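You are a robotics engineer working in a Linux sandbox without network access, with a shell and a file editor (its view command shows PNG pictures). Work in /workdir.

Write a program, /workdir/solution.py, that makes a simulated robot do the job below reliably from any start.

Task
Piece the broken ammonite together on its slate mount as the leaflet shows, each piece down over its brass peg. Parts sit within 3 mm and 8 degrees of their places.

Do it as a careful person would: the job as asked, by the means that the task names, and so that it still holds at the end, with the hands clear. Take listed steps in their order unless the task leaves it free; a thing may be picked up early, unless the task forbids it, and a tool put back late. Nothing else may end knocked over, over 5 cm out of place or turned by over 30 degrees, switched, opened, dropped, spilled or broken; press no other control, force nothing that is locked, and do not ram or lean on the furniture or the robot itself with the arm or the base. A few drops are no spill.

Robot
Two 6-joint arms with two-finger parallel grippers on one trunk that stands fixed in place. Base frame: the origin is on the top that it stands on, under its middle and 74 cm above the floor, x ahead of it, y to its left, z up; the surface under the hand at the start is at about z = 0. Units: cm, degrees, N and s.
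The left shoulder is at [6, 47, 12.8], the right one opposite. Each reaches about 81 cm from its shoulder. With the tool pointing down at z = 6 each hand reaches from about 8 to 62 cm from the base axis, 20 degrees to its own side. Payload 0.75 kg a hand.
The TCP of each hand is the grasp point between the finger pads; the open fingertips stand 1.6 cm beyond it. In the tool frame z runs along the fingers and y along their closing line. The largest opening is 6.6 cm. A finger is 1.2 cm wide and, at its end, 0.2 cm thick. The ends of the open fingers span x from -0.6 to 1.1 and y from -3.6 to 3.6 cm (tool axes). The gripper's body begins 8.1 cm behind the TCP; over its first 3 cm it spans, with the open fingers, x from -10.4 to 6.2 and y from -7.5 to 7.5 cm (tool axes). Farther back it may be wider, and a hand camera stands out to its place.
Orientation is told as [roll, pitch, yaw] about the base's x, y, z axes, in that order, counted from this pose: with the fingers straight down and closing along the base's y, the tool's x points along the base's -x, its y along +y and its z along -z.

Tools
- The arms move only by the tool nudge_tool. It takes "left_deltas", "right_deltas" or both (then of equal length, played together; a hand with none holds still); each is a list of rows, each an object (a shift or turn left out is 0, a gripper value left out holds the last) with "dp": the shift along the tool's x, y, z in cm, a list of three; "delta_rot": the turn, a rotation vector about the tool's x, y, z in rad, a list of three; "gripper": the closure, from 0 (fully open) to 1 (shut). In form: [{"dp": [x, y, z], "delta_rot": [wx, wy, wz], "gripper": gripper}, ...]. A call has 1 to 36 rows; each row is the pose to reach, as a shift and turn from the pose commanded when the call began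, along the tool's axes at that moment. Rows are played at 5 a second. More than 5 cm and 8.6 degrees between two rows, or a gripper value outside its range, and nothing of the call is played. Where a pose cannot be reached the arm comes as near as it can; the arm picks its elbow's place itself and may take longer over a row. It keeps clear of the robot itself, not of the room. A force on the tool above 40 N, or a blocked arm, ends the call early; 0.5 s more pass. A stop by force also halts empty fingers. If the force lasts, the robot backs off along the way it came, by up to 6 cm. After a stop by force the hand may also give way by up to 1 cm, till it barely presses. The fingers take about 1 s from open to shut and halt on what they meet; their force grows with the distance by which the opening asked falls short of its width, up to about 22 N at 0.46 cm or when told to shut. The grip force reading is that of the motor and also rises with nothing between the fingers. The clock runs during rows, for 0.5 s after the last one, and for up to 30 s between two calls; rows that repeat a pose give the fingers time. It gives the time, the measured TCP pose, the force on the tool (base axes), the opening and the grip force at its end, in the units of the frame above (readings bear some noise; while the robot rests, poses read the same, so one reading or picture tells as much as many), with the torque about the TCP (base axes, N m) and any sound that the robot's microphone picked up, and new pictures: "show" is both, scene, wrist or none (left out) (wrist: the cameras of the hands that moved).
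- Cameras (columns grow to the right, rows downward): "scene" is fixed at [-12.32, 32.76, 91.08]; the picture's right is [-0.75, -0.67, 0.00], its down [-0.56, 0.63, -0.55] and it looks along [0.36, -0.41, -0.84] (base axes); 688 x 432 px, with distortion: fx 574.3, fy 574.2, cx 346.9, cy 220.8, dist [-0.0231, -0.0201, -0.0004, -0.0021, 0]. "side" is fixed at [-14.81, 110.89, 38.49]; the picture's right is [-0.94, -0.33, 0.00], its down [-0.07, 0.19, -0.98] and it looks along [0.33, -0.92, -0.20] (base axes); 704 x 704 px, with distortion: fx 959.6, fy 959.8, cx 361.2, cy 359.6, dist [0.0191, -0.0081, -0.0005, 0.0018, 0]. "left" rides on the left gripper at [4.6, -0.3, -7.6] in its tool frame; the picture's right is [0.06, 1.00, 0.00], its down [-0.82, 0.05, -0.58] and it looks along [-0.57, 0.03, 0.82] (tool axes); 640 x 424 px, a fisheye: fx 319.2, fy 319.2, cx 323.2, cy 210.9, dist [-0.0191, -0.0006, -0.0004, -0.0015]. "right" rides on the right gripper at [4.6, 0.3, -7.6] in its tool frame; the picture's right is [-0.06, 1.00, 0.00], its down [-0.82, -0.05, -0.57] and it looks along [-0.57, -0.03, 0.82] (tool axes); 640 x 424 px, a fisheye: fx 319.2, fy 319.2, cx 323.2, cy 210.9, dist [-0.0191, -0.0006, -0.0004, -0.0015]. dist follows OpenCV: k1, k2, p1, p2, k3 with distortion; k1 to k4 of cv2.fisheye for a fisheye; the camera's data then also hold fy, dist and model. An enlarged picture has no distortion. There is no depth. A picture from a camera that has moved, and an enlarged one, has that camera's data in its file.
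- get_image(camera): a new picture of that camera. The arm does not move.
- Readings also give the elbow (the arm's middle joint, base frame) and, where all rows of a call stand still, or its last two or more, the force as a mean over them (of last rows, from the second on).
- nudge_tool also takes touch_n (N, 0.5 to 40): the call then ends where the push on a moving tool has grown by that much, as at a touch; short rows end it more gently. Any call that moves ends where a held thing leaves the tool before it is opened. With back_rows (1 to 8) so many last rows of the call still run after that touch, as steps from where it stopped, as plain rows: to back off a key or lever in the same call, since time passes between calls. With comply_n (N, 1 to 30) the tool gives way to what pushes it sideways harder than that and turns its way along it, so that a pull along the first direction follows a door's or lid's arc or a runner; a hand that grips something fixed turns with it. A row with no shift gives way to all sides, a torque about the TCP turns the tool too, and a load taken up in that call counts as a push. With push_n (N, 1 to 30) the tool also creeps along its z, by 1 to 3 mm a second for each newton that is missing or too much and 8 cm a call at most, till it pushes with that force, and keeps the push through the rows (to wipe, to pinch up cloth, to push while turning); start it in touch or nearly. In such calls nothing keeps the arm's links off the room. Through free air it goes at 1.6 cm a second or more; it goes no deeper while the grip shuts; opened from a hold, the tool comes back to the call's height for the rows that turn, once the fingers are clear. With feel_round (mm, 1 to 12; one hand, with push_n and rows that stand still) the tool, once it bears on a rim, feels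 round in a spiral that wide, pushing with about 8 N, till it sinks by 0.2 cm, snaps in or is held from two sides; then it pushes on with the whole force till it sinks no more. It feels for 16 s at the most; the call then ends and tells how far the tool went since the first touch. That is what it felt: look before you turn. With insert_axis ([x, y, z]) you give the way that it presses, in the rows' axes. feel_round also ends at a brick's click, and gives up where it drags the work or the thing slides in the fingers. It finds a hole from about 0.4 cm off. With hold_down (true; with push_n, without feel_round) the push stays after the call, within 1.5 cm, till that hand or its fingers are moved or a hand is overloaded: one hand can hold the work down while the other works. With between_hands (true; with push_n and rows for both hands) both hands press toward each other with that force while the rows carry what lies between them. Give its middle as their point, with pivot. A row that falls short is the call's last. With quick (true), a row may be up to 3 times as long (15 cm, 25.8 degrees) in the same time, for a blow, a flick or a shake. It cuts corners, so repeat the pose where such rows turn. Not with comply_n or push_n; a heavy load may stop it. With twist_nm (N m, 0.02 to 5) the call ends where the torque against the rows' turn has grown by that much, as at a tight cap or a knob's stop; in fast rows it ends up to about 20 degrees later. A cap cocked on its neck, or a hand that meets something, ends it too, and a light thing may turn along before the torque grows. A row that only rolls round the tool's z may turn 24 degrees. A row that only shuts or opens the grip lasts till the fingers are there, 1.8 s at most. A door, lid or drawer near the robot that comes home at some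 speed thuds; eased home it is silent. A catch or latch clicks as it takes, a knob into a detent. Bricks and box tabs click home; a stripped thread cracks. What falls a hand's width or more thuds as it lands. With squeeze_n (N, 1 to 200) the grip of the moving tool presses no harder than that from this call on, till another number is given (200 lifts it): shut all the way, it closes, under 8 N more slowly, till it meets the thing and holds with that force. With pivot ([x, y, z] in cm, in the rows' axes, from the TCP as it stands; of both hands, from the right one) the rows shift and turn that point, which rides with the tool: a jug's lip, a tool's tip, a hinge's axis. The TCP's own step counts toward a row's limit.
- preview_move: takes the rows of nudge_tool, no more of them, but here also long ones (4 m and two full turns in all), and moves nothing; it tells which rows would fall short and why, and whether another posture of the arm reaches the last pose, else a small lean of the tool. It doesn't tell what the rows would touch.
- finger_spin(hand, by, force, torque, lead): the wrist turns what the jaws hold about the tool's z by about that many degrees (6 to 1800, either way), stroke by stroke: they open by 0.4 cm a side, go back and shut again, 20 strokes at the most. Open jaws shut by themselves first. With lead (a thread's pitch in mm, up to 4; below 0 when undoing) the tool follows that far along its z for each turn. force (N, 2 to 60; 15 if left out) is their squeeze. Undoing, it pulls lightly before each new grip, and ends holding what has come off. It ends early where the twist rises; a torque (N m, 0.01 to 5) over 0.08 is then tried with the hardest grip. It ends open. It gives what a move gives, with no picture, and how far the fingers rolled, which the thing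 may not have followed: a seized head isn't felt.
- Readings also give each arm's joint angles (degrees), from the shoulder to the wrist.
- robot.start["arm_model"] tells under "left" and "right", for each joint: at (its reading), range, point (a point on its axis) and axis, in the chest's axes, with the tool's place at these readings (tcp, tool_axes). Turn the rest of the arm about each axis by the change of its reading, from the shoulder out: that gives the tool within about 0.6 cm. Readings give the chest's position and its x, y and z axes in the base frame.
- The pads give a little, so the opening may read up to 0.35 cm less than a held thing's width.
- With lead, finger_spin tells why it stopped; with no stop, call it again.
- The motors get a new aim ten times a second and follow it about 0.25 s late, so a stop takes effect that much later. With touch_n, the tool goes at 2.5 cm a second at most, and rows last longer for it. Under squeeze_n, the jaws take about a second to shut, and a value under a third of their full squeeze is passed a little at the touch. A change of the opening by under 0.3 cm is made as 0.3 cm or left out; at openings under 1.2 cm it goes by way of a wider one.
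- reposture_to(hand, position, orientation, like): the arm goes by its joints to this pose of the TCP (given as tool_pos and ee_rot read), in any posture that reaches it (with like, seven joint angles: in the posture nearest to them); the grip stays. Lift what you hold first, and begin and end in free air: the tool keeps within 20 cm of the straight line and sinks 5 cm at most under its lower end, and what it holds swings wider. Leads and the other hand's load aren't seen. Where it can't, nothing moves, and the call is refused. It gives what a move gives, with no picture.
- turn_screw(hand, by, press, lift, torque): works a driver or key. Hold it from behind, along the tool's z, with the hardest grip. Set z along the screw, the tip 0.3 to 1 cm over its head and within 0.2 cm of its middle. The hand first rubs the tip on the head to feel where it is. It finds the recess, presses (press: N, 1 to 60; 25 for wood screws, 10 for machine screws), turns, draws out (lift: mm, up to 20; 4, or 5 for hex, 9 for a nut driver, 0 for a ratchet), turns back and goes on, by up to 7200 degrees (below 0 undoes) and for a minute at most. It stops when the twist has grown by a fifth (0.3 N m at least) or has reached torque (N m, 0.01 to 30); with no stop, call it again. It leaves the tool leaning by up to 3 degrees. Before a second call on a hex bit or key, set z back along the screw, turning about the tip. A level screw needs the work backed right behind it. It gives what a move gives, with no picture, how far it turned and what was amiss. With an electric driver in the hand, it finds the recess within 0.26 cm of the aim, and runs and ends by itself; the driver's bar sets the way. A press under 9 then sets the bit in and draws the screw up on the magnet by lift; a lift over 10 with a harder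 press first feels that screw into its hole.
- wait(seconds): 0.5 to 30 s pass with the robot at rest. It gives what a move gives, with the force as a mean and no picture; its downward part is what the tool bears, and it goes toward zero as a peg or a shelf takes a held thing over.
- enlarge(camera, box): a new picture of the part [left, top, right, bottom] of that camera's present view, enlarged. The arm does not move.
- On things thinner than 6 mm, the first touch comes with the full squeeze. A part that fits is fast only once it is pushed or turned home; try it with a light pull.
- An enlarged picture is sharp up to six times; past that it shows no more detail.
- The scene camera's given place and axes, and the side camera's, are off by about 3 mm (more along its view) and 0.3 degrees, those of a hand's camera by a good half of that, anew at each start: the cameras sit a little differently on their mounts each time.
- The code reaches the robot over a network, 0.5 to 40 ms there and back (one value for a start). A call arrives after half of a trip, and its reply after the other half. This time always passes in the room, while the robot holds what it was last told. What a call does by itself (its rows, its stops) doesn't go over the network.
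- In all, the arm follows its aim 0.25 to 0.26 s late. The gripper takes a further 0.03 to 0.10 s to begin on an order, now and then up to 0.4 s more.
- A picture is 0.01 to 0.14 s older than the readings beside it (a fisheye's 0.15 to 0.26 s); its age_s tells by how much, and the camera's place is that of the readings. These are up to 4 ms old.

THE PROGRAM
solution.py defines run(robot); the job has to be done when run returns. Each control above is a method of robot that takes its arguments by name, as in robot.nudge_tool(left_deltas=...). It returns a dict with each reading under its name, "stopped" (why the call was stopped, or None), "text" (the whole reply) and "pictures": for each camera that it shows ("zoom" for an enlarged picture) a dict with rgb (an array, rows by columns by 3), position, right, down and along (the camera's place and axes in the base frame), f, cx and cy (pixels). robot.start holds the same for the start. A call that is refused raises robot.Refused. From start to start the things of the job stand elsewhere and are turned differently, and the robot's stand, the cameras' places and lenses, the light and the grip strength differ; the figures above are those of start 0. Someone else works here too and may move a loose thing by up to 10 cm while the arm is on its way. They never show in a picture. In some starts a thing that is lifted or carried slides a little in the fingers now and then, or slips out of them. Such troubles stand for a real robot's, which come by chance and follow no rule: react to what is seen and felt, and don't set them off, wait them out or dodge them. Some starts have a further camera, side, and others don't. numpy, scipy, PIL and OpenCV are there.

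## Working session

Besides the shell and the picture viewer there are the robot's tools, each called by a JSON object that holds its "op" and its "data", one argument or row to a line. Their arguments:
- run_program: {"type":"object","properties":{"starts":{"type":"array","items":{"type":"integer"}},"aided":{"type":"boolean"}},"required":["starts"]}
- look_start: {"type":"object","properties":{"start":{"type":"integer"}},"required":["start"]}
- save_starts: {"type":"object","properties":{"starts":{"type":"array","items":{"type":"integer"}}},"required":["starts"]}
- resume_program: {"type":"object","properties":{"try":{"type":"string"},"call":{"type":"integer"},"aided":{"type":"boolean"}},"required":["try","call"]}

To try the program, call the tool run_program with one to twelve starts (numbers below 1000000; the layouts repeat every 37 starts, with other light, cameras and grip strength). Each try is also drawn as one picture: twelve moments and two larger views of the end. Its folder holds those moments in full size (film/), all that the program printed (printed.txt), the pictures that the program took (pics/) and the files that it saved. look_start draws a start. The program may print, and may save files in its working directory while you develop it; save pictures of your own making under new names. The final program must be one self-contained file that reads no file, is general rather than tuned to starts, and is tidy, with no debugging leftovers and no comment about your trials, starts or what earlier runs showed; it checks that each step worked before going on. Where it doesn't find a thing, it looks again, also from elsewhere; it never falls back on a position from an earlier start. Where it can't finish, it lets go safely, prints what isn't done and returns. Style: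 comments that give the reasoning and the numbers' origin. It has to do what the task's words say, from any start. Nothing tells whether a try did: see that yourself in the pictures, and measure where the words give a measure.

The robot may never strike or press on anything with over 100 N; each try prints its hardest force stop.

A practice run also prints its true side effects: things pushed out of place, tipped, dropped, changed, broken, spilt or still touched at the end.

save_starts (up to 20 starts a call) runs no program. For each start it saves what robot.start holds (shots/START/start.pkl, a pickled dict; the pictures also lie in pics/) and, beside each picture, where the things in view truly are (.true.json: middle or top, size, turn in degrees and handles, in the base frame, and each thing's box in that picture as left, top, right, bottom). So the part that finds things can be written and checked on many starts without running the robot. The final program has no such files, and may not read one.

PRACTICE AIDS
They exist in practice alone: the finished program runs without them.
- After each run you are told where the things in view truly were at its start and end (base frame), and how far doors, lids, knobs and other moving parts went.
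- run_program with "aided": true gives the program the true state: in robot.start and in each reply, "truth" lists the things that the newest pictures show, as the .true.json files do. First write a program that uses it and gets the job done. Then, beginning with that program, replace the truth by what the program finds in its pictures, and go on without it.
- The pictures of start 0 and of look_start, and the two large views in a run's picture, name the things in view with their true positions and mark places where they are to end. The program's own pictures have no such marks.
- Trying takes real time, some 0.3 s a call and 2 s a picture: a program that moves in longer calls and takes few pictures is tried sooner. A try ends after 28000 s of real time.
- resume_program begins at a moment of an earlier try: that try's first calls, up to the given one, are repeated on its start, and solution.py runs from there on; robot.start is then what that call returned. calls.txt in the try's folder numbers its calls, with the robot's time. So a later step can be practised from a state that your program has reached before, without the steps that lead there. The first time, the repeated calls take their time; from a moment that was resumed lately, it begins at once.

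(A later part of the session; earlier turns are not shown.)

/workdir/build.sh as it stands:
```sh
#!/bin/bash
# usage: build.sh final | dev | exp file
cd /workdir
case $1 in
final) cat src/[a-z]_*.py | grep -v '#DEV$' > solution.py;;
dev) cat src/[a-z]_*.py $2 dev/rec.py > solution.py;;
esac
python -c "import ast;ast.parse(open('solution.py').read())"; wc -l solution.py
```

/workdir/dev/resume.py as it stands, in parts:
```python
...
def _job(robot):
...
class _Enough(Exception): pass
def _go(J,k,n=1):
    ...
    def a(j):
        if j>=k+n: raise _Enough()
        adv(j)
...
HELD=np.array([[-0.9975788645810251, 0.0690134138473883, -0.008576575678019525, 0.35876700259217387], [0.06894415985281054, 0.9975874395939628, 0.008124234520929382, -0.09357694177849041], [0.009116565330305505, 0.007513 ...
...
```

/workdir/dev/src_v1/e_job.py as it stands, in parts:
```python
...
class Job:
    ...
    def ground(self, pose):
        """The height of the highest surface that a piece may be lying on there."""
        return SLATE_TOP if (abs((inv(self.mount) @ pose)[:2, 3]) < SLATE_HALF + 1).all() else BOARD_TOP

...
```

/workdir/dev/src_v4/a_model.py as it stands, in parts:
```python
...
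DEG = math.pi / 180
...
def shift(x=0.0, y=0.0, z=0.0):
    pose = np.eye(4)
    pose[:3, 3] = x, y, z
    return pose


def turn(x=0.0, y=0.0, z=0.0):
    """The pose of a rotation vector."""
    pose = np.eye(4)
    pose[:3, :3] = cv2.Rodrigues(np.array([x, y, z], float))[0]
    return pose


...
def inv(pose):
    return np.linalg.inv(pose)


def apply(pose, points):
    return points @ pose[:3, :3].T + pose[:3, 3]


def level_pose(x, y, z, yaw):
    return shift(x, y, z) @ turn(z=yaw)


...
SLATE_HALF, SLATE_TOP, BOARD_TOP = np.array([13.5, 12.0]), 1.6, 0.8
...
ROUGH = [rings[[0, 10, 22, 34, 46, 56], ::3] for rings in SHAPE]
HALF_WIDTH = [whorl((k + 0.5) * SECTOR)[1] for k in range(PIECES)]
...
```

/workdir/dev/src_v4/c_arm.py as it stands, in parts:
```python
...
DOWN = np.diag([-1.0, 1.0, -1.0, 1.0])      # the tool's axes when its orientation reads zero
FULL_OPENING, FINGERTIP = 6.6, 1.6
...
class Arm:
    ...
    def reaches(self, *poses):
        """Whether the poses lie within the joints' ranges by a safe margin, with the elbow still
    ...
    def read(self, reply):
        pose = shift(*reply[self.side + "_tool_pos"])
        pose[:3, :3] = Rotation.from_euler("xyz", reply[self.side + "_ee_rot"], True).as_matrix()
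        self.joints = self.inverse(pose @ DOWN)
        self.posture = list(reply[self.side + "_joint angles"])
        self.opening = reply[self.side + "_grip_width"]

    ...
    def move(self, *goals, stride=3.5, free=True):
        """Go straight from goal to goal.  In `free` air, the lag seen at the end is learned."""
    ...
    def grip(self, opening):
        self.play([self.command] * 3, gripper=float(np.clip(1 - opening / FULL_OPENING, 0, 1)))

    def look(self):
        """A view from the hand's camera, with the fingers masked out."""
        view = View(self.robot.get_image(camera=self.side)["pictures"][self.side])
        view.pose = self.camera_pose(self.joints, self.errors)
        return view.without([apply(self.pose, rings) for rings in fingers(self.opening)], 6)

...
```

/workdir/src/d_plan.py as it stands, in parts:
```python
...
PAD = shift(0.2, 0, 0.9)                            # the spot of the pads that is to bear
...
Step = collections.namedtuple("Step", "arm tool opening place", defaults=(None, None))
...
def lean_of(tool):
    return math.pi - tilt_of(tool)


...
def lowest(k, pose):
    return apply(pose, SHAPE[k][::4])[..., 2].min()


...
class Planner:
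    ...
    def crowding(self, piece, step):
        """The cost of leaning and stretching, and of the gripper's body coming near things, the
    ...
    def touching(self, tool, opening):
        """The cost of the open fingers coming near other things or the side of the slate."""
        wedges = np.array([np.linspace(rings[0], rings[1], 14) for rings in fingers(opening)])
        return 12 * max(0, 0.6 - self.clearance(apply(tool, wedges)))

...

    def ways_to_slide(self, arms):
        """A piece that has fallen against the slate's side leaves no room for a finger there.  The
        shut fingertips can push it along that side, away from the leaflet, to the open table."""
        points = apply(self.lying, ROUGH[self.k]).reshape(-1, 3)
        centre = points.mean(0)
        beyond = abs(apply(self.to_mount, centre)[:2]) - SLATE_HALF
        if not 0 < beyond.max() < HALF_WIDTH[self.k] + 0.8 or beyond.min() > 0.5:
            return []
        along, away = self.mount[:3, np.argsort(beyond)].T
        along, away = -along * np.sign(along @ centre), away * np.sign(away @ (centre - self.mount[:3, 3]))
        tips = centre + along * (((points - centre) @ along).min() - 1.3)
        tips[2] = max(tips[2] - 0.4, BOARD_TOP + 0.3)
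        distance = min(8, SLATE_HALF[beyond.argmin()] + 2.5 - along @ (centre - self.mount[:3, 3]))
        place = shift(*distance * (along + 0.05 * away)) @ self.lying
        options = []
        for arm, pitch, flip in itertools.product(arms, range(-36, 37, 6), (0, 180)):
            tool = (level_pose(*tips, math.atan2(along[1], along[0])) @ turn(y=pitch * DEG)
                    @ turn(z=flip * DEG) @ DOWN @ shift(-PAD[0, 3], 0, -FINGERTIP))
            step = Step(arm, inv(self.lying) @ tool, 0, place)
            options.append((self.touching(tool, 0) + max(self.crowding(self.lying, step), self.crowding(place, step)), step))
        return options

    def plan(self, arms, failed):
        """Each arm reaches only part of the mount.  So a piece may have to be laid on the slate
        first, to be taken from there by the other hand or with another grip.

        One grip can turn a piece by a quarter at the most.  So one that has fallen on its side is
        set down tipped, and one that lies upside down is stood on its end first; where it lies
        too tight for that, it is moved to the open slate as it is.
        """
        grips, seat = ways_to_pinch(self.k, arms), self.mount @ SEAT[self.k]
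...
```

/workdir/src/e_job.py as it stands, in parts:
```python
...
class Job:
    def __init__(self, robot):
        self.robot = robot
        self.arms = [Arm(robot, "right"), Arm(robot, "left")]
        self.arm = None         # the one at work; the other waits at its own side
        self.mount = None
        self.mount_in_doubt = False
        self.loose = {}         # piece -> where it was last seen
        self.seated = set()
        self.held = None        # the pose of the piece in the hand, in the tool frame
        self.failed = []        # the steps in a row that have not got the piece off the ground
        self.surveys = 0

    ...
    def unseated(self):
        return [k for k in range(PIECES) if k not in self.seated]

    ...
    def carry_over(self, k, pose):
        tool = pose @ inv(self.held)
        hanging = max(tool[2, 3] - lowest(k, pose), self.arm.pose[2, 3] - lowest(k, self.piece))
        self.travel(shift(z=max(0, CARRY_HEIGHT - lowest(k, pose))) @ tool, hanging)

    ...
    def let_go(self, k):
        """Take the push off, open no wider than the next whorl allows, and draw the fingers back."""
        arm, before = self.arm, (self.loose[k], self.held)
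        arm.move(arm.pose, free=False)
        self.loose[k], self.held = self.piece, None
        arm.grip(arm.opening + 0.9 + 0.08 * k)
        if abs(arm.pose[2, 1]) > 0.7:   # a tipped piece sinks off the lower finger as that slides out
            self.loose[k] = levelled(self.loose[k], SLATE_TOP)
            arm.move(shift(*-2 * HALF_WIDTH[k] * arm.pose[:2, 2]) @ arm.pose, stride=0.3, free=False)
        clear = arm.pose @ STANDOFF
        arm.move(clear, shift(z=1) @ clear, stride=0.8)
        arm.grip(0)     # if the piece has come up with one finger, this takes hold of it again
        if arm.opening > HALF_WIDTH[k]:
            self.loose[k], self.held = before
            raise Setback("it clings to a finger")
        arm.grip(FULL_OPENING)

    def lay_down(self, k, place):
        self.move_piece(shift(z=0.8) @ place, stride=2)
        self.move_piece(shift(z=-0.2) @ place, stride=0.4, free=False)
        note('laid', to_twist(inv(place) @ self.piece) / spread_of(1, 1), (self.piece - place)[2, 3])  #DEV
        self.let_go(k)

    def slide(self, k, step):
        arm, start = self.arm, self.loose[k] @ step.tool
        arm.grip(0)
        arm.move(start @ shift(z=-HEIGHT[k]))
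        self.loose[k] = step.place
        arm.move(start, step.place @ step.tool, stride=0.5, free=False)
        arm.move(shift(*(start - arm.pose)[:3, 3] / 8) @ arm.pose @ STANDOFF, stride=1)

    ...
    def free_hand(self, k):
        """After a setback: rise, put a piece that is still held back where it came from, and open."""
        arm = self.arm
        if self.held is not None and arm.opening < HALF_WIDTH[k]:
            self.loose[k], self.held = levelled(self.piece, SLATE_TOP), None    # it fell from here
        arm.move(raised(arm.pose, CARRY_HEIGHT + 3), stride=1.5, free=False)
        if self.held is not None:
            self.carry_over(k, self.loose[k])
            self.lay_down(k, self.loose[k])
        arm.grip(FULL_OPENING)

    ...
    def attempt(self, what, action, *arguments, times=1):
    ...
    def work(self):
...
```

View /workdir/dev/v/a.png

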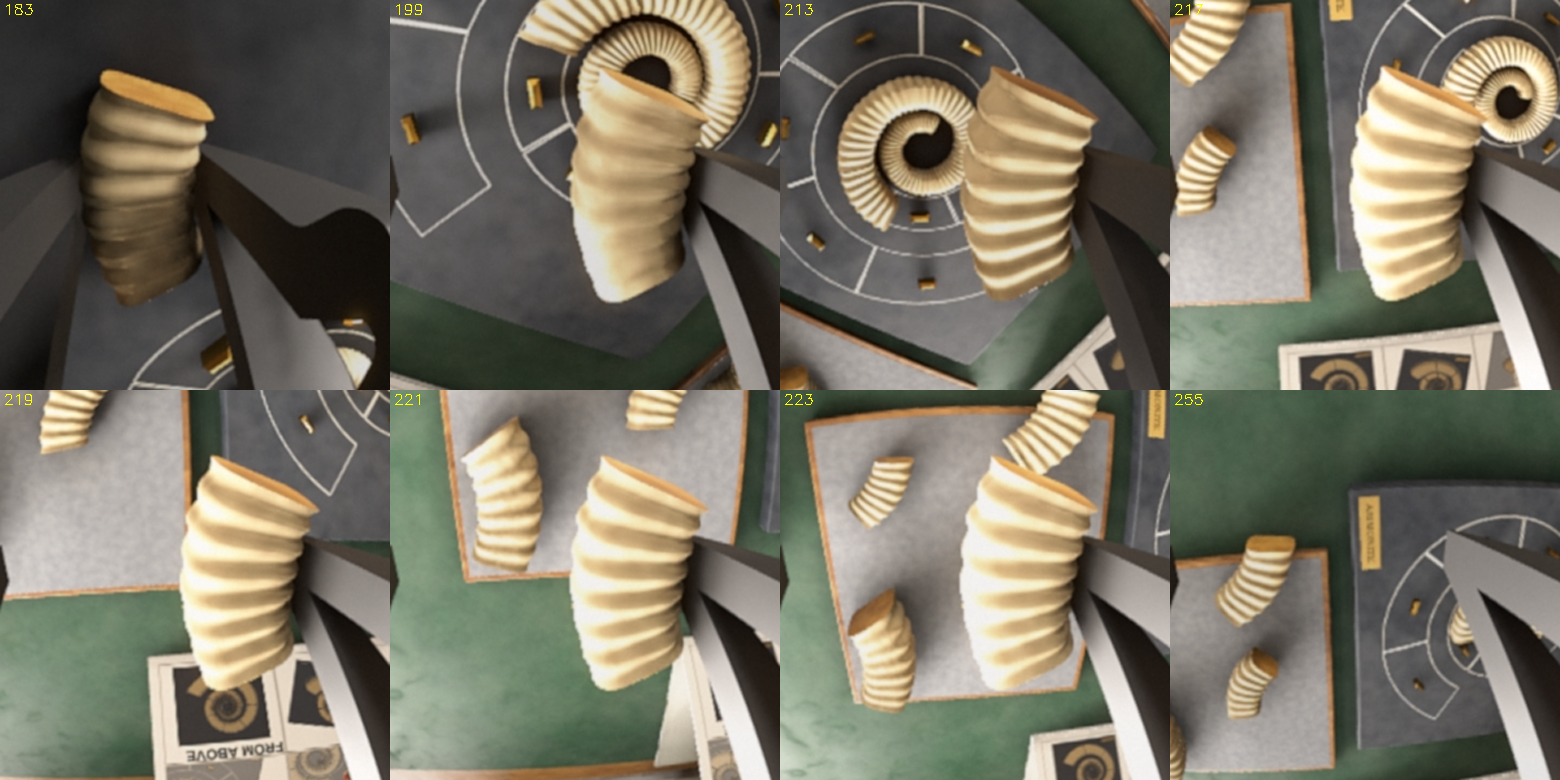

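```bash
cd /workdir/dev && cp resume_base.py resume.py; cat >> resume.py <<'E'
def run(robot):
    J,k=_job(robot); a=J.arm
    a.grip(0); J.held=HELD; place=J.loose[k]; J.carry_over(k,place)
    for name,t,depth in [('pitch25',turn(y=25*DEG),1),('pitch-25',turn(y=-25*DEG),1),('roll25',turn(x=25*DEG),1),('roll-25',turn(x=-25*DEG),1),('pitch25',turn(y=25*DEG),2.5),('pitch-25',turn(y=-25*DEG),2.5),('roll25',turn(x=25*DEG),2.5),('roll-25',turn(x=-25*DEG),2.5)]:
        tool=place@inv(J.held)@PAD@t@inv(PAD); tool=shift(z=SLATE_TOP-lowest(k,tool@J.held))@tool
        a.move(shift(z=1)@tool); a.grip(4.5); a.move(shift(z=-1-depth)@tool,stride=.3,free=False)
        print('  ',name,depth,(a.pose-tool)[:3,3],robot.last['right_wrist_force'])
        a.move(shift(z=5)@tool,stride=.8); a.look(); a.grip(0); print(name,a.opening)
        if a.opening<1: break
E
cd ..; ./build.sh dev dev/resume.py
```

```text
1610 solution.py
```

{"op": "resume_program", "data": {
  "try": "016_start158",
  "call": 197
}}

```text
start 158: the program ran to its end; ended at 506 s after 10 calls; force stops 0; side effects: none; picture: runs/021_start158/film.png
truly, at the start (base frame, cm): slate mount middle [28.6, -8.4, 1.8], turned 2.0 degrees; ammonite piece middle [39.3, -40.9, 2.8], turned 6.0 degrees; ammonite piece middle [39.3, 26.0, 2.7], turned 10.0 degrees; ammonite piece middle [27.3, 18.7, 2.5], turned 72.0 degrees; ammonite piece middle [21.6, -28.1, 2.4], turned -31.0 degrees; ammonite piece middle [32.1, -29.7, 2.2], turned 160.0 degrees; ammonite piece middle [40.8, 13.3, 2.1], turned 10.0 degrees; ammonite piece middle [25.8, -39.7, 2.0], turned -30.0 degrees; ammonite piece middle [28.5, 28.7, 1.9], turned -87.0 degrees; ammonite piece middle [44.2, 7.1, 1.0], turned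 8.0 degrees; fossil board middle [33.5, 21.5, 0.4], turned -90.0 degrees; ammonite leaflet middle [62.2, -4.9, 13.3], turned -88.0 degrees; fossil board middle [33.5, -33.5, 0.4], turned -90.0 degrees
truly, at the end (base frame, cm): slate mount middle [28.6, -8.4, 1.8], turned 2.0 degrees; ammonite piece middle [39.3, -40.9, 2.8], turned 6.0 degrees; ammonite piece middle [39.3, 26.0, 2.7], turned 10.0 degrees; ammonite piece middle [27.3, 18.7, 2.5], turned 72.0 degrees; ammonite piece middle [21.6, -28.1, 2.4], turned -31.0 degrees; ammonite piece middle [32.1, -29.7, 2.2], turned 160.0 degrees; ammonite piece middle [40.8, 13.3, 2.1], turned 10.0 degrees; ammonite piece middle [25.8, -39.7, 2.0], turned -30.0 degrees; ammonite piece middle [37.5, -1.3, 2.7], turned 11.0 degrees; ammonite piece middle [26.0, -10.9, 2.6], turned 163.0 degrees; fossil board middle [33.5, 21.5, 0.4], turned -90.0 degrees; ammonite leaflet middle [62.2, -4.9, 13.3], turned -88.0 degrees; fossil board middle [33.5, -33.5, 0.4], turned -90.0 degrees
   pitch25 1 [ 0.01  0.19 -0.77] [-3.7, -1.9, 17.7]
pitch25 0.0
calls 11 pics 1 cpu 0
```

```bash
cd /workdir; python - <<'E'
p='/workdir/src/e_job.py'; s=open(p).read()
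old='''        if arm.opening > HALF_WIDTH[k]:
            self.loose[k], self.held = before
'''
new='''        self.clinging = arm.opening > HALF_WIDTH[k]
        if self.clinging:
            self.loose[k], self.held = before
'''
assert old in s; s=s.replace(old,new)
old='''    def slide(self, k, step):'''
new='''    def lever_off(self, k, place):
        """A piece that clings to a finger comes off when one of its ends is pressed on the ground."""
        arm = self.arm
        tools = [place @ inv(self.held) @ PAD @ turn(y=pitch * DEG) @ inv(PAD) for pitch in (25, -25)]
        tool = min(tools, key=lambda tool: (not arm.reaches(tool), lean_of(tool)))
        tool = shift(z=lowest(k, place) - lowest(k, tool @ self.held)) @ tool
        arm.move(shift(z=1) @ tool, stride=2)
        arm.grip(arm.opening + 1.3)
        arm.move(shift(z=-2) @ tool, stride=0.3, free=False)    # some 10 N, as soft as the arm is
        self.let_go(k)

    def slide(self, k, step):'''
s=s.replace(old,new)
old='''            self.lay_down(k, self.loose[k])
        arm.grip(FULL_OPENING)'''
new='''            put_down = self.lever_off if self.clinging else self.lay_down
            put_down(k, self.loose[k])
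        self.clinging = False
        arm.grip(FULL_OPENING)'''
assert old in s; s=s.replace(old,new)
s=s.replace('''        self.failed = []        # the steps''','''        self.clinging = False   # whether it stays on a finger when the hand opens
        self.failed = []        # the steps''')
open(p,'w').write(s)
E
cd dev; cp resume_base.py resume.py; cat >> resume.py <<'E'
def run(robot):
    J,k=_job(robot); J.arm.grip(0); J.held=HELD; J.clinging=True
    print(J.attempt('rec',J.recover,k,times=4)); _go(J,k,2)
E
cd ..; ./build.sh dev dev/resume.py
```

```text
1619 solution.py
```

{"op": "resume_program", "data": {
  "try": "016_start158",
  "call": 197
}}

```text
start 158: the program ran to its end; ended at 883 s after 173 calls; force stops 0; side effects: none; picture: runs/022_start158/film.png
truly, at the start (base frame, cm): slate mount middle [28.6, -8.4, 1.8], turned 2.0 degrees; ammonite piece middle [39.3, -40.9, 2.8], turned 6.0 degrees; ammonite piece middle [39.3, 26.0, 2.7], turned 10.0 degrees; ammonite piece middle [27.3, 18.7, 2.5], turned 72.0 degrees; ammonite piece middle [21.6, -28.1, 2.4], turned -31.0 degrees; ammonite piece middle [32.1, -29.7, 2.2], turned 160.0 degrees; ammonite piece middle [40.8, 13.3, 2.1], turned 10.0 degrees; ammonite piece middle [25.8, -39.7, 2.0], turned -30.0 degrees; ammonite piece middle [28.5, 28.7, 1.9], turned -87.0 degrees; ammonite piece middle [44.2, 7.1, 1.0], turned 8.0 degrees; fossil board middle [33.5, 21.5, 0.4], turned -90.0 degrees; ammonite leaflet middle [62.2, -4.9, 13.3], turned -88.0 degrees; fossil board middle [33.5, -33.5, 0.4], turned -90.0 degrees
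truly, at the end (base frame, cm): slate mount middle [28.6, -8.4, 1.8], turned 2.0 degrees; ammonite piece middle [39.3, -40.9, 2.8], turned 6.0 degrees; ammonite piece middle [39.3, 26.0, 2.7], turned 10.0 degrees; ammonite piece middle [27.3, 18.7, 2.5], turned 72.0 degrees; ammonite piece middle [21.6, -28.1, 2.4], turned -31.0 degrees; ammonite piece middle [32.1, -29.7, 2.2], turned 160.0 degrees; ammonite piece middle [40.8, 13.3, 2.1], turned 10.0 degrees; ammonite piece middle [32.0, -7.0, 2.8], turned -93.0 degrees; ammonite piece middle [29.7, -10.6, 2.7], turned -143.0 degrees; ammonite piece middle [25.9, -10.9, 2.6], turned 164.0 degrees; fossil board middle [33.5, -33.5, 0.4], turned -90.0 degrees; ammonite leaflet middle [62.2, -4.9, 13.3], turned -88.0 degrees; fossil board middle [33.5, 21.5, 0.4], turned -90.0 degrees
True
piece 2: the right arm stopped: stopped in row 13 (right hand): the held thing left the tool; the commanded pose is now the measured one
piece 2: the right arm stopped: stopped in row 7 (right hand): the held thing left the tool; the commanded pose is now the measured one
piece 2: it does not seem to sit in its outline
piece 3: the right arm stopped: stopped in row 5 (right hand): the held thing left the tool; the commanded pose is now the measured one
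seated {0, 1, 2}
calls 174 pics 53 cpu 42
```

```bash
cd /workdir && cut -c1-160 runs/022_start158/notes.txt | grep -v "STOPPED"
```

```text
[20] sight 1 0.92 [38.44 -0.36  1.54] tilt 0.02 roll 0.00 moved 1.60
[20] PLAN 1 right lean 0.02 opening 4.29 seat
[25] sight 1 0.98 [38.43 -0.37  1.58] tilt 0.05 roll 0.02 moved 0.05
[28] at grasp [ 0.06 -0.03  0.  ] 4.30 short -0.48
[30] in hand 2.23 [-0.05 -0.06  0.03  0.24  0.14 -0.36] 0.96 0.96
[32] in hand 2.23 [-0.01  0.    0.01  0.04  0.15 -0.15] 0.94 0.94
[33] SETBACK piece 2 the right arm stopped: stopped in row 13 (right hand): the held thing left the tool; the commanded pose is now the measured one
[41] inspect 0 0 1430
[47] sight 1 0.89 [34.92 -3.36  1.56] tilt 0.01 roll 0.01 moved 2.14
[47] PLAN 1 right lean 0.01 opening 4.29 seat
[51] sight 1 0.96 [34.93 -3.4   1.69] tilt 0.06 roll 0.02 moved 0.13
[54] at grasp [ 0.13 -0.08 -0.06] 4.25 short -0.41
[56] in hand 2.25 [ 0.01 -0.06 -0.05  0.12  0.4   2.09] 0.61 0.93
[57] SETBACK piece 2 the right arm stopped: stopped in row 7 (right hand): the held thing left the tool; the commanded pose is now the measured one
[65] inspect 0 0 1432
[71] sight 1 0.88 [35.24 -3.31  1.6 ] tilt 0.01 roll 0.00 moved 0.06
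[71] PLAN 1 right lean 0.01 opening 4.29 seat
[76] sight 1 0.90 [35.21 -3.29  1.61] tilt 0.03 roll -0.03 moved 0.05
[79] at grasp [-0.1  -0.11  0.03] 4.30 short -0.51
[81] in hand 2.27 [-0.   -0.12 -0.04 -0.19 -0.2  -0.93] 0.52 0.89
[83] in hand 2.27 [0.   0.   0.   0.04 0.05 0.05] 0.89 0.89
[86] in hand 2.25 [ 0.   -0.01  0.03  0.03  0.18  0.06] 0.86 0.86
[86] mount 161 161 [ 0.01  0.01  0.01  0.07  0.05 -0.12]
[88] in hand 2.25 [ 0.    0.    0.    0.01  0.02 -0.03] 0.93 0.93
[89] over [ 0.35  0.09  1.17  0.3  -0.45 -0.38]
[90] over [-0.05  0.05  1.13 -0.06  0.33 -0.37]
[91] over [-0.01  0.01  1.09 -0.18  0.25 -0.36]
[92] down [-0.02 -0.05  0.   -0.22  0.05 -0.27]
[93] in hand 2.25 [ 0.   -0.    0.02 -0.03  0.04 -0.14] 0.85 0.85
[99] sits 1 [-0.06 -0.04  0.08 -0.3  -1.69  2.98] 0.70
[99] SETBACK piece 2 it does not seem to sit in its outline
[107] on top? 0.74 0.77 [ 30.6  -11.03   1.63] 0.00
[107] sight 1 0.79 [ 30.6  -11.03   1.63] tilt 4.03 roll -3.99 moved 0.29
[107] PLAN 2 right lean 0.00 opening 4.48 seat
[112] sight 2 0.97 [ 26.88 -39.59   0.81] tilt 0.03 roll -0.00 moved 0.11
[115] at grasp [-0.03 -0.09  0.04] 4.50 short -0.59
[117] in hand 2.41 [-0.01 -0.06  0.01  0.2   0.02 -0.81] 0.90 0.90
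[119] in hand 2.41 [-0.01 -0.01  0.01  0.08  0.07 -0.48] 0.98 0.98
[120] SETBACK piece 3 the right arm stopped: stopped in row 5 (right hand): the held thing left the tool; the commanded pose is now the measured one
[128] inspect 0 0 1391
[128] inspect 1 27 1724
[134] sight 2 0.95 [ 26.81 -39.48   0.79] tilt 0.03 roll -0.02 moved 0.88
[134] PLAN 2 right lean 0.03 opening 4.48 seat
[138] on top? 0.52 0.51 [ 28.21 -34.     0.91] 0.00
[138] sight 2 0.52 [ 28.18 -34.     0.92] tilt 0.03 roll 0.00 moved 5.79
[144] sight 2 0.93 [ 28.39 -33.06   0.8 ] tilt 0.02 roll 0.00 moved 6.79
[144] PLAN 2 right lean 0.02 opening 3.78 seat
[149] sight 2 1.00 [ 28.41 -33.08   0.93] tilt 0.06 roll 0.02 moved 0.13
[152] at grasp [-0.14 -0.01  0.18] 3.80 short -0.74
[154] in hand 2.45 [-0.02 -0.08 -0.11  0.    0.16 -0.97] 0.84 0.95
[156] in hand 2.45 [-0.   -0.    0.01 -0.01 -0.01 -0.09] 0.96 0.96
[158] in hand 2.45 [-0.01 -0.    0.    0.02 -0.05 -0.16] 0.95 0.95
[158] mount 100 103 [ 0.03  0.05 -0.01  0.02  0.01 -0.03]
[160] in hand 2.45 [ 0.   -0.   -0.01  0.04  0.08 -0.14] 0.91 0.91
[161] over [ 0.09 -0.19  1.15  0.17  0.11 -0.23]
[162] over [-0.11  0.25  0.96  0.81  0.31 -0.36]
[163] over [-0.07 -0.07  1.   -0.14  0.06 -0.12]
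[164] over [-0.01  0.03  1.04  0.12 -0.19 -0.23]
[165] down [ 0.06 -0.03  0.15  0.16 -0.5  -0.34]
[166] in hand 2.45 [-0.12  0.03  0.1   0.44  4.76 -1.22] 0.71 0.94
[167] pushed on [-0.06 -0.01  0.22  0.62  4.27 -1.55]
[173] sits 2 [-0.07 -0.03  0.26  0.33  1.06 -1.14] 0.94
```

```bash
cd /workdir; python - <<'E'
p='/workdir/src/d_plan.py'; s=open(p).read()
old=s[s.index("    def ways_to_slide(self, arms):"):s.index("    def plan(self, arms, failed):")]
new='''    def ways_to_slide(self, arms):
        """A piece that has fallen against the slate's side leaves no room for a finger there.  The
        shut fingertips can push it along that side, toward the robot, to the open table."""
        points = apply(self.lying, ROUGH[self.k]).reshape(-1, 3)
        centre = points.mean(0)
        offset = centre - self.mount[:3, 3]
        beyond = abs(offset @ self.mount[:3, :2]) - SLATE_HALF
        if not 0 < beyond.max() < HALF_WIDTH[self.k] + 0.8 or beyond.min() > 0.5:
            return []
        along, away = self.mount[:3, np.argsort(beyond)].T
        along, away = -along * np.sign(along @ centre), away * np.sign(away @ offset)
        tips = centre + along * (((points - centre) @ along).min() - 1.3)
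        tips[2] = max(tips[2] - 0.4, BOARD_TOP + 0.3)
        # It goes until it is past the corner, but only 8 cm before the next look.
        distance = min(8, SLATE_HALF[beyond.argmin()] - along @ offset + 3.5)
        place = shift(*distance * (along + 0.05 * away)) @ self.lying
        options = []
        for arm, pitch, flip in itertools.product(arms, range(-36, 37, 6), (0, 180)):
            tool = (level_pose(*tips, math.atan2(along[1], along[0])) @ turn(y=pitch * DEG)
                    @ turn(z=flip * DEG) @ DOWN @ shift(-PAD[0, 3], 0, -FINGERTIP))
            step = Step(arm, inv(self.lying) @ tool, 0, place)
            cost = max(self.crowding(self.lying, step), self.crowding(place, step))
            options.append((cost + self.touching(tool, 0), step))
        return options

'''
s=s.replace(old,new); open(p,'w').write(s)
p='/workdir/src/e_job.py'; s=open(p).read()
s=s.replace('''    def slide(self, k, step):
''','''    def slide(self, k, step):
        """Push the piece with the shut fingertips, and leave it upward and a little backward."""
''')
old='''

def run(robot):
    job = Job(robot)
    job.work()
    job.attempt("withdrawing", job.use, None, times=3)
'''
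new='''
    def withdraw(self):
        if self.held is not None:   # it could not be put back, so it is set down where it is
            k = self.unseated[0]
            self.attempt("letting go", self.lay_down, k,
                         shift(z=SLATE_TOP - lowest(k, self.piece)) @ self.piece, times=2)
        self.attempt("withdrawing", self.use, None, times=3)


def run(robot):
    job = Job(robot)
    job.work()
    job.withdraw()
'''
assert old in s; s=s.replace(old,new); open(p,'w').write(s)
E
sed -i '/^STEPS_PER_PIECE=10/d' dev/exp5.py; ./build.sh dev dev/exp5.py
```

```text
1632 solution.py
```

{"op": "run_program", "data": {
  "starts": [162,165,166,167,168,169],
  "aided": true
}}

```text
start 162: the program ran to its end; ended at 930 s after 417 calls; force stops 0; side effects: none; picture: runs/023_start162/film.png
truly, at the start (base frame, cm): slate mount middle [28.0, -6.2, 1.8], turned -90.0 degrees; ammonite piece middle [46.2, -39.1, 2.8], turned 6.0 degrees; ammonite piece middle [44.8, 26.8, 2.7], turned 11.0 degrees; ammonite piece middle [26.6, 16.6, 2.5], turned -69.0 degrees; ammonite piece middle [22.7, -27.5, 2.4], turned 17.0 degrees; ammonite piece middle [43.3, -27.1, 2.2], turned -31.0 degrees; ammonite piece middle [39.9, 14.7, 2.1], turned 98.0 degrees; ammonite piece middle [25.8, -40.9, 2.0], turned -26.0 degrees; ammonite piece middle [28.3, 26.0, 1.9], turned 108.0 degrees; ammonite piece middle [34.4, 16.6, 1.8], turned -88.0 degrees; fossil board middle [33.8, 23.4, 0.4], turned -91.0 degrees; ammonite leaflet middle [61.5, 1.8, 13.3], turned -89.0 degrees; fossil board middle [33.0, -34.1, 0.4], turned -86.0 degrees
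truly, at the end (base frame, cm): slate mount middle [28.0, -6.2, 1.8], turned -90.0 degrees; ammonite piece middle [46.2, -39.1, 2.8], turned 6.0 degrees; ammonite piece middle [44.7, 26.6, 2.7], turned 12.0 degrees; ammonite piece middle [26.6, 16.2, 2.5], turned -69.0 degrees; ammonite piece middle [22.2, -27.3, 2.4], turned 26.0 degrees; ammonite piece middle [35.4, -3.3, 3.0], turned -80.0 degrees; ammonite piece middle [33.5, -8.2, 2.9], turned -132.0 degrees; ammonite piece middle [29.2, -9.6, 2.8], turned 175.0 degrees; ammonite piece middle [25.7, -7.2, 2.7], turned 123.0 degrees; ammonite piece middle [25.5, -3.5, 2.6], turned 69.0 degrees; duster middle [29.7, -59.6, 2.3], its own corners [[35.3, -58.7, 0.1], [30.0, -68.4, 0.8], [25.6, -68.2, 0.1], [31.3, -48.8, 0.9]], 19% lying open; fossil board middle [33.0, -34.1, 0.4], turned -86.0 degrees; fossil board middle [33.8, 23.2, 0.4], turned -90.0 degrees
piece 1: injected drop
piece 2: injected drop
piece 3: injected drop
piece 4: injected drop
piece 5: injected drop
five done
Not done: pieces [6, 7, 8, 9] (1 is the smallest) are not seated.
calls 418 pics 120 cpu 74

start 165: the program ran to its end; ended at 1539 s after 364 calls; force stops 0; side effects: none; picture: runs/023_start165/film.png
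truly, at the start (base frame, cm): slate mount middle [31.8, -5.6, 1.8], turned -90.0 degrees; ammonite piece middle [36.2, -39.4, 2.8], turned 131.0 degrees; ammonite piece middle [45.3, 27.2, 2.7], turned -120.0 degrees; ammonite piece middle [26.1, 17.4, 2.5], turned -110.0 degrees; ammonite piece middle [20.1, -28.7, 2.4], turned -172.0 degrees; ammonite piece middle [31.7, -26.4, 2.2], turned 48.0 degrees; ammonite piece middle [42.3, 16.3, 2.1], turned 80.0 degrees; ammonite piece middle [26.1, -38.7, 2.0], turned -179.0 degrees; ammonite piece middle [26.7, 27.7, 1.9], turned 160.0 degrees; ammonite piece middle [34.2, 21.2, 1.8], turned 18.0 degrees; fossil board middle [33.5, 21.5, 0.4], turned -90.0 degrees; ammonite leaflet middle [61.0, -4.1, 13.3], turned -92.0 degrees; fossil board middle [33.2, -34.8, 0.4], turned -86.0 degrees
truly, at the end (base frame, cm): slate mount middle [31.8, -5.6, 1.8], turned -90.0 degrees; ammonite piece middle [36.2, -39.4, 2.8], turned 131.0 degrees; ammonite piece middle [45.3, 27.2, 2.7], turned -120.0 degrees; ammonite piece middle [26.1, 17.4, 2.5], turned -110.0 degrees; ammonite piece middle [20.1, -28.7, 2.4], turned -172.0 degrees; ammonite piece middle [31.7, -26.4, 2.2], turned 48.0 degrees; ammonite piece middle [42.3, 16.3, 2.1], turned 80.0 degrees; ammonite piece middle [26.1, -38.7, 2.0], turned -179.0 degrees; ammonite piece middle [26.7, 27.7, 1.9], turned 160.0 degrees; ammonite piece middle [22.7, 9.3, 1.2], turned 8.0 degrees; duster middle [29.7, -59.6, 2.3], its own corners [[35.3, -58.7, 0.1], [30.1, -68.4, 0.8], [25.6, -68.2, 0.1], [31.3, -48.8, 0.9]], 19% lying open; fossil board middle [33.2, -34.8, 0.4], turned -86.0 degrees; fossil board middle [33.5, 21.5, 0.4], turned -90.0 degrees
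piece 1: injected drop
piece 1: its pose is not the same from one look to the next
piece 1: the fingers did not get down beside it
piece 1: it is nowhere to be seen
piece 1: it is nowhere to be seen
piece 1: it is nowhere to be seen
piece 1: it is nowhere to be seen
piece 1: it is nowhere to be seen
Not done: pieces [1, 2, 3, 4, 5, 6, 7, 8, 9] (1 is the smallest) are not seated.
calls 365 pics 160 cpu 668

start 166: the program ran to its end; ended at 1142 s after 473 calls; force stops 0; side effects: none; picture: runs/023_start166/film.png
truly, at the start (base frame, cm): slate mount middle [32.5, -1.0, 1.8], turned -90.0 degrees; ammonite piece middle [42.0, -35.3, 2.8], turned 5.0 degrees; ammonite piece middle [39.4, 30.9, 2.7], turned 10.0 degrees; ammonite piece middle [26.1, 22.4, 2.5], turned -110.0 degrees; ammonite piece middle [17.3, -20.9, 1.6], turned -103.0 degrees; ammonite piece middle [35.6, -19.0, 2.2], turned -27.0 degrees; ammonite piece middle [38.3, 17.3, 2.1], turned -122.0 degrees; ammonite piece middle [25.7, -34.7, 2.0], turned -30.0 degrees; ammonite piece middle [26.7, 32.7, 1.9], turned 160.0 degrees; ammonite piece middle [36.3, 24.4, 1.8], turned 171.0 degrees; fossil board middle [33.5, 26.5, 0.4], turned -90.0 degrees; ammonite leaflet middle [61.3, 0.1, 13.3], turned -85.0 degrees; fossil board middle [33.5, -28.5, 0.4], turned -90.0 degrees
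truly, at the end (base frame, cm): slate mount middle [32.5, -1.0, 1.8], turned -90.0 degrees; ammonite piece middle [42.0, -35.3, 2.8], turned 5.0 degrees; ammonite piece middle [39.4, 30.9, 2.7], turned 10.0 degrees; ammonite piece middle [26.1, 22.4, 2.5], turned -110.0 degrees; ammonite piece middle [17.3, -20.9, 1.6], turned -103.0 degrees; ammonite piece middle [39.9, 1.9, 3.0], turned -79.0 degrees; ammonite piece middle [38.1, -3.0, 2.9], turned -131.0 degrees; ammonite piece middle [33.7, -4.3, 2.8], turned 177.0 degrees; ammonite piece middle [30.3, -2.1, 2.7], turned 124.0 degrees; ammonite piece middle [30.1, 1.7, 2.6], turned 72.0 degrees; duster middle [29.7, -54.6, 2.3], its own corners [[35.3, -53.7, 0.1], [30.0, -63.4, 0.8], [25.6, -63.2, 0.1], [31.3, -43.8, 0.9]], 19% lying open; fossil board middle [33.5, -28.5, 0.4], turned -90.0 degrees; fossil board middle [33.5, 26.5, 0.4], turned -90.0 degrees
piece 1: injected drop
piece 1: the fingers did not get down beside it
piece 2: injected drop
piece 2: the fingers did not get down beside it
piece 3: the right arm stopped: stopped in row 12 (right hand): the held thing left the tool; the commanded pose is now the measured one
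piece 4: injected drop
piece 4: the left arm stopped: stopped in row 4 (left hand): the held thing left the tool; the commanded pose is now the measured one
piece 5: injected drop
five done
Not done: pieces [6, 7, 8, 9] (1 is the smallest) are not seated.
calls 474 pics 155 cpu 164

start 167: the program ran to its end; ended at 1500 s after 562 calls; force stops 1, the hardest at 40 N; side effects: none; picture: runs/023_start167/film.png
truly, at the start (base frame, cm): slate mount middle [32.5, -6.0, 1.8], turned -90.0 degrees; ammonite piece middle [46.4, -38.3, 2.8], turned 180.0 degrees; ammonite piece middle [36.1, 25.5, 2.7], turned 157.0 degrees; ammonite piece middle [26.1, 17.4, 2.5], turned -110.0 degrees; ammonite piece middle [16.0, -27.0, 1.6], turned -81.0 degrees; ammonite piece middle [42.4, -23.0, 2.2], turned 2.0 degrees; ammonite piece middle [44.5, 11.5, 2.1], turned 155.0 degrees; ammonite piece middle [25.8, -39.7, 2.0], turned -30.0 degrees; ammonite piece middle [26.7, 27.7, 1.9], turned 160.0 degrees; ammonite piece middle [34.5, 16.6, 1.8], turned -75.0 degrees; fossil board middle [33.5, 21.5, 0.4], turned -90.0 degrees; ammonite leaflet middle [60.9, -9.5, 13.3], turned -87.0 degrees; fossil board middle [33.5, -33.5, 0.4], turned -90.0 degrees
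truly, at the end (base frame, cm): slate mount middle [32.6, -5.9, 1.8], turned -90.0 degrees; ammonite piece middle [46.4, -38.3, 2.8], turned 180.0 degrees; ammonite piece middle [36.0, 25.4, 2.7], turned 158.0 degrees; ammonite piece middle [26.1, 17.2, 2.5], turned -110.0 degrees; ammonite piece middle [16.0, -27.0, 1.6], turned -81.0 degrees; ammonite piece middle [40.0, -3.0, 3.0], turned -80.0 degrees; ammonite piece middle [38.2, -7.9, 2.9], turned -132.0 degrees; ammonite piece middle [33.7, -9.3, 2.8], turned 176.0 degrees; ammonite piece middle [30.4, -7.0, 2.7], turned 124.0 degrees; ammonite piece middle [30.2, -3.1, 2.6], turned 72.0 degrees; duster middle [29.7, -59.6, 2.3], its own corners [[35.3, -58.7, 0.1], [30.1, -68.4, 0.8], [25.6, -68.2, 0.1], [31.3, -48.8, 0.9]], 19% lying open; fossil board middle [33.5, -33.5, 0.4], turned -90.0 degrees; fossil board middle [33.4, 21.4, 0.4], turned -89.0 degrees
piece 1: injected drop
piece 1: the fingers did not get down beside it
piece 2: injected drop
piece 2: the fingers did not get down beside it
piece 3: injected drop
piece 3: the right arm stopped: stopped in row 7 (right hand): the force on the tool passed its limit at 40 N (the readings are from after the stop); the commanded pose is now the measured one
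piece 4: injected drop
piece 4: the fingers did not get down beside it
piece 5: injected drop
five done
Not done: pieces [6, 7, 8, 9] (1 is the smallest) are not seated.
calls 563 pics 170 cpu 249

start 168: the program ran to its end; ended at 1136 s after 474 calls; force stops 0; side effects: none; picture: runs/023_start168/film.png
truly, at the start (base frame, cm): slate mount middle [33.1, -5.6, 1.8], turned -88.0 degrees; ammonite piece middle [44.8, -37.0, 2.8], turned 27.0 degrees; ammonite piece middle [45.6, 27.6, 2.7], turned 110.0 degrees; ammonite piece middle [26.1, 17.4, 2.5], turned -110.0 degrees; ammonite piece middle [22.2, -27.6, 2.4], turned -99.0 degrees; ammonite piece middle [44.6, -26.5, 2.2], turned -115.0 degrees; ammonite piece middle [44.9, 16.9, 2.1], turned 43.0 degrees; ammonite piece middle [25.8, -39.7, 2.0], turned -30.0 degrees; ammonite piece middle [36.7, 14.4, 1.9], turned -106.0 degrees; ammonite piece middle [34.9, 21.6, 1.8], turned 69.0 degrees; fossil board middle [33.5, 21.5, 0.4], turned -90.0 degrees; ammonite leaflet middle [62.1, -9.1, 13.3], turned -90.0 degrees; fossil board middle [33.5, -33.5, 0.4], turned -90.0 degrees
truly, at the end (base frame, cm): slate mount middle [33.1, -5.6, 1.8], turned -88.0 degrees; ammonite piece middle [44.9, -37.0, 2.8], turned 27.0 degrees; ammonite piece middle [45.6, 27.7, 2.7], turned 110.0 degrees; ammonite piece middle [26.1, 17.6, 2.5], turned -110.0 degrees; ammonite piece middle [22.2, -27.7, 2.4], turned -99.0 degrees; ammonite piece middle [40.4, -2.4, 3.0], turned -77.0 degrees; ammonite piece middle [38.8, -7.4, 2.9], turned -129.0 degrees; ammonite piece middle [34.4, -9.0, 2.8], turned 178.0 degrees; ammonite piece middle [31.0, -6.7, 2.7], turned 128.0 degrees;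 ammonite piece middle [30.5, -3.0, 2.6], turned 76.0 degrees; duster middle [29.7, -59.6, 2.3], its own corners [[35.3, -58.7, 0.1], [30.1, -68.4, 0.8], [25.6, -68.2, 0.1], [31.3, -48.8, 0.9]], 19% lying open; fossil board middle [33.5, -33.5, 0.4], turned -90.0 degrees; fossil board middle [33.5, 21.7, 0.4], turned -90.0 degrees
piece 1: injected drop
piece 2: injected drop
piece 2: the fingers did not get down beside it
piece 3: injected drop
piece 3: the fingers did not get down beside it
piece 4: injected drop
piece 5: injected drop
five done
Not done: pieces [6, 7, 8, 9] (1 is the smallest) are not seated.
calls 475 pics 147 cpu 139

start 169: the program ran to its end; ended at 884 s after 390 calls; force stops 0; side effects: none; picture: runs/023_start169/film.png
truly, at the start (base frame, cm): slate mount middle [32.2, -5.2, 1.8], turned -90.0 degrees; ammonite piece middle [58.3, -35.0, 2.0], turned -158.0 degrees; ammonite piece middle [39.3, 26.0, 2.7], turned 10.0 degrees; ammonite piece middle [26.1, 17.4, 2.5], turned -110.0 degrees; ammonite piece middle [25.9, -25.9, 2.4], turned -80.0 degrees; ammonite piece middle [33.1, -29.9, 2.2], turned 58.0 degrees; ammonite piece middle [45.0, 17.2, 2.1], turned -138.0 degrees; ammonite piece middle [26.0, -40.2, 2.0], turned -35.0 degrees; ammonite piece middle [30.9, 28.5, 1.9], turned -95.0 degrees; ammonite piece middle [35.7, 15.1, 1.8], turned 121.0 degrees; fossil board middle [33.5, 21.5, 0.4], turned -90.0 degrees; ammonite leaflet middle [62.0, -0.6, 13.3], turned -88.0 degrees; fossil board middle [34.2, -34.8, 0.4], turned -95.0 degrees
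truly, at the end (base frame, cm): slate mount middle [32.2, -5.2, 1.8], turned -90.0 degrees; ammonite piece middle [58.3, -35.0, 2.0], turned -158.0 degrees; ammonite piece middle [39.3, 26.0, 2.7], turned 10.0 degrees; ammonite piece middle [26.1, 17.4, 2.5], turned -110.0 degrees; ammonite piece middle [25.9, -25.8, 2.4], turned -80.0 degrees; ammonite piece middle [39.6, -2.3, 3.0], turned -80.0 degrees; ammonite piece middle [37.8, -7.1, 2.9], turned -131.0 degrees; ammonite piece middle [33.4, -8.6, 2.8], turned 176.0 degrees; ammonite piece middle [30.1, -6.2, 2.7], turned 125.0 degrees; ammonite piece middle [29.8, -2.5, 2.6], turned 72.0 degrees; duster middle [29.7, -59.6, 2.3], its own corners [[35.3, -58.7, 0.1], [30.1, -68.4, 0.8], [25.6, -68.2, 0.1], [31.3, -48.8, 0.9]], 19% lying open; fossil board middle [34.3, -34.7, 0.4], turned -95.0 degrees; fossil board middle [33.5, 21.5, 0.4], turned -90.0 degrees
piece 1: injected drop
piece 2: injected drop
piece 3: injected drop
piece 4: injected drop
piece 5: injected drop
piece 5: it is not in the fingers
five done
Not done: pieces [6, 7, 8, 9] (1 is the smallest) are not seated.
calls 391 pics 117 cpu 68
```

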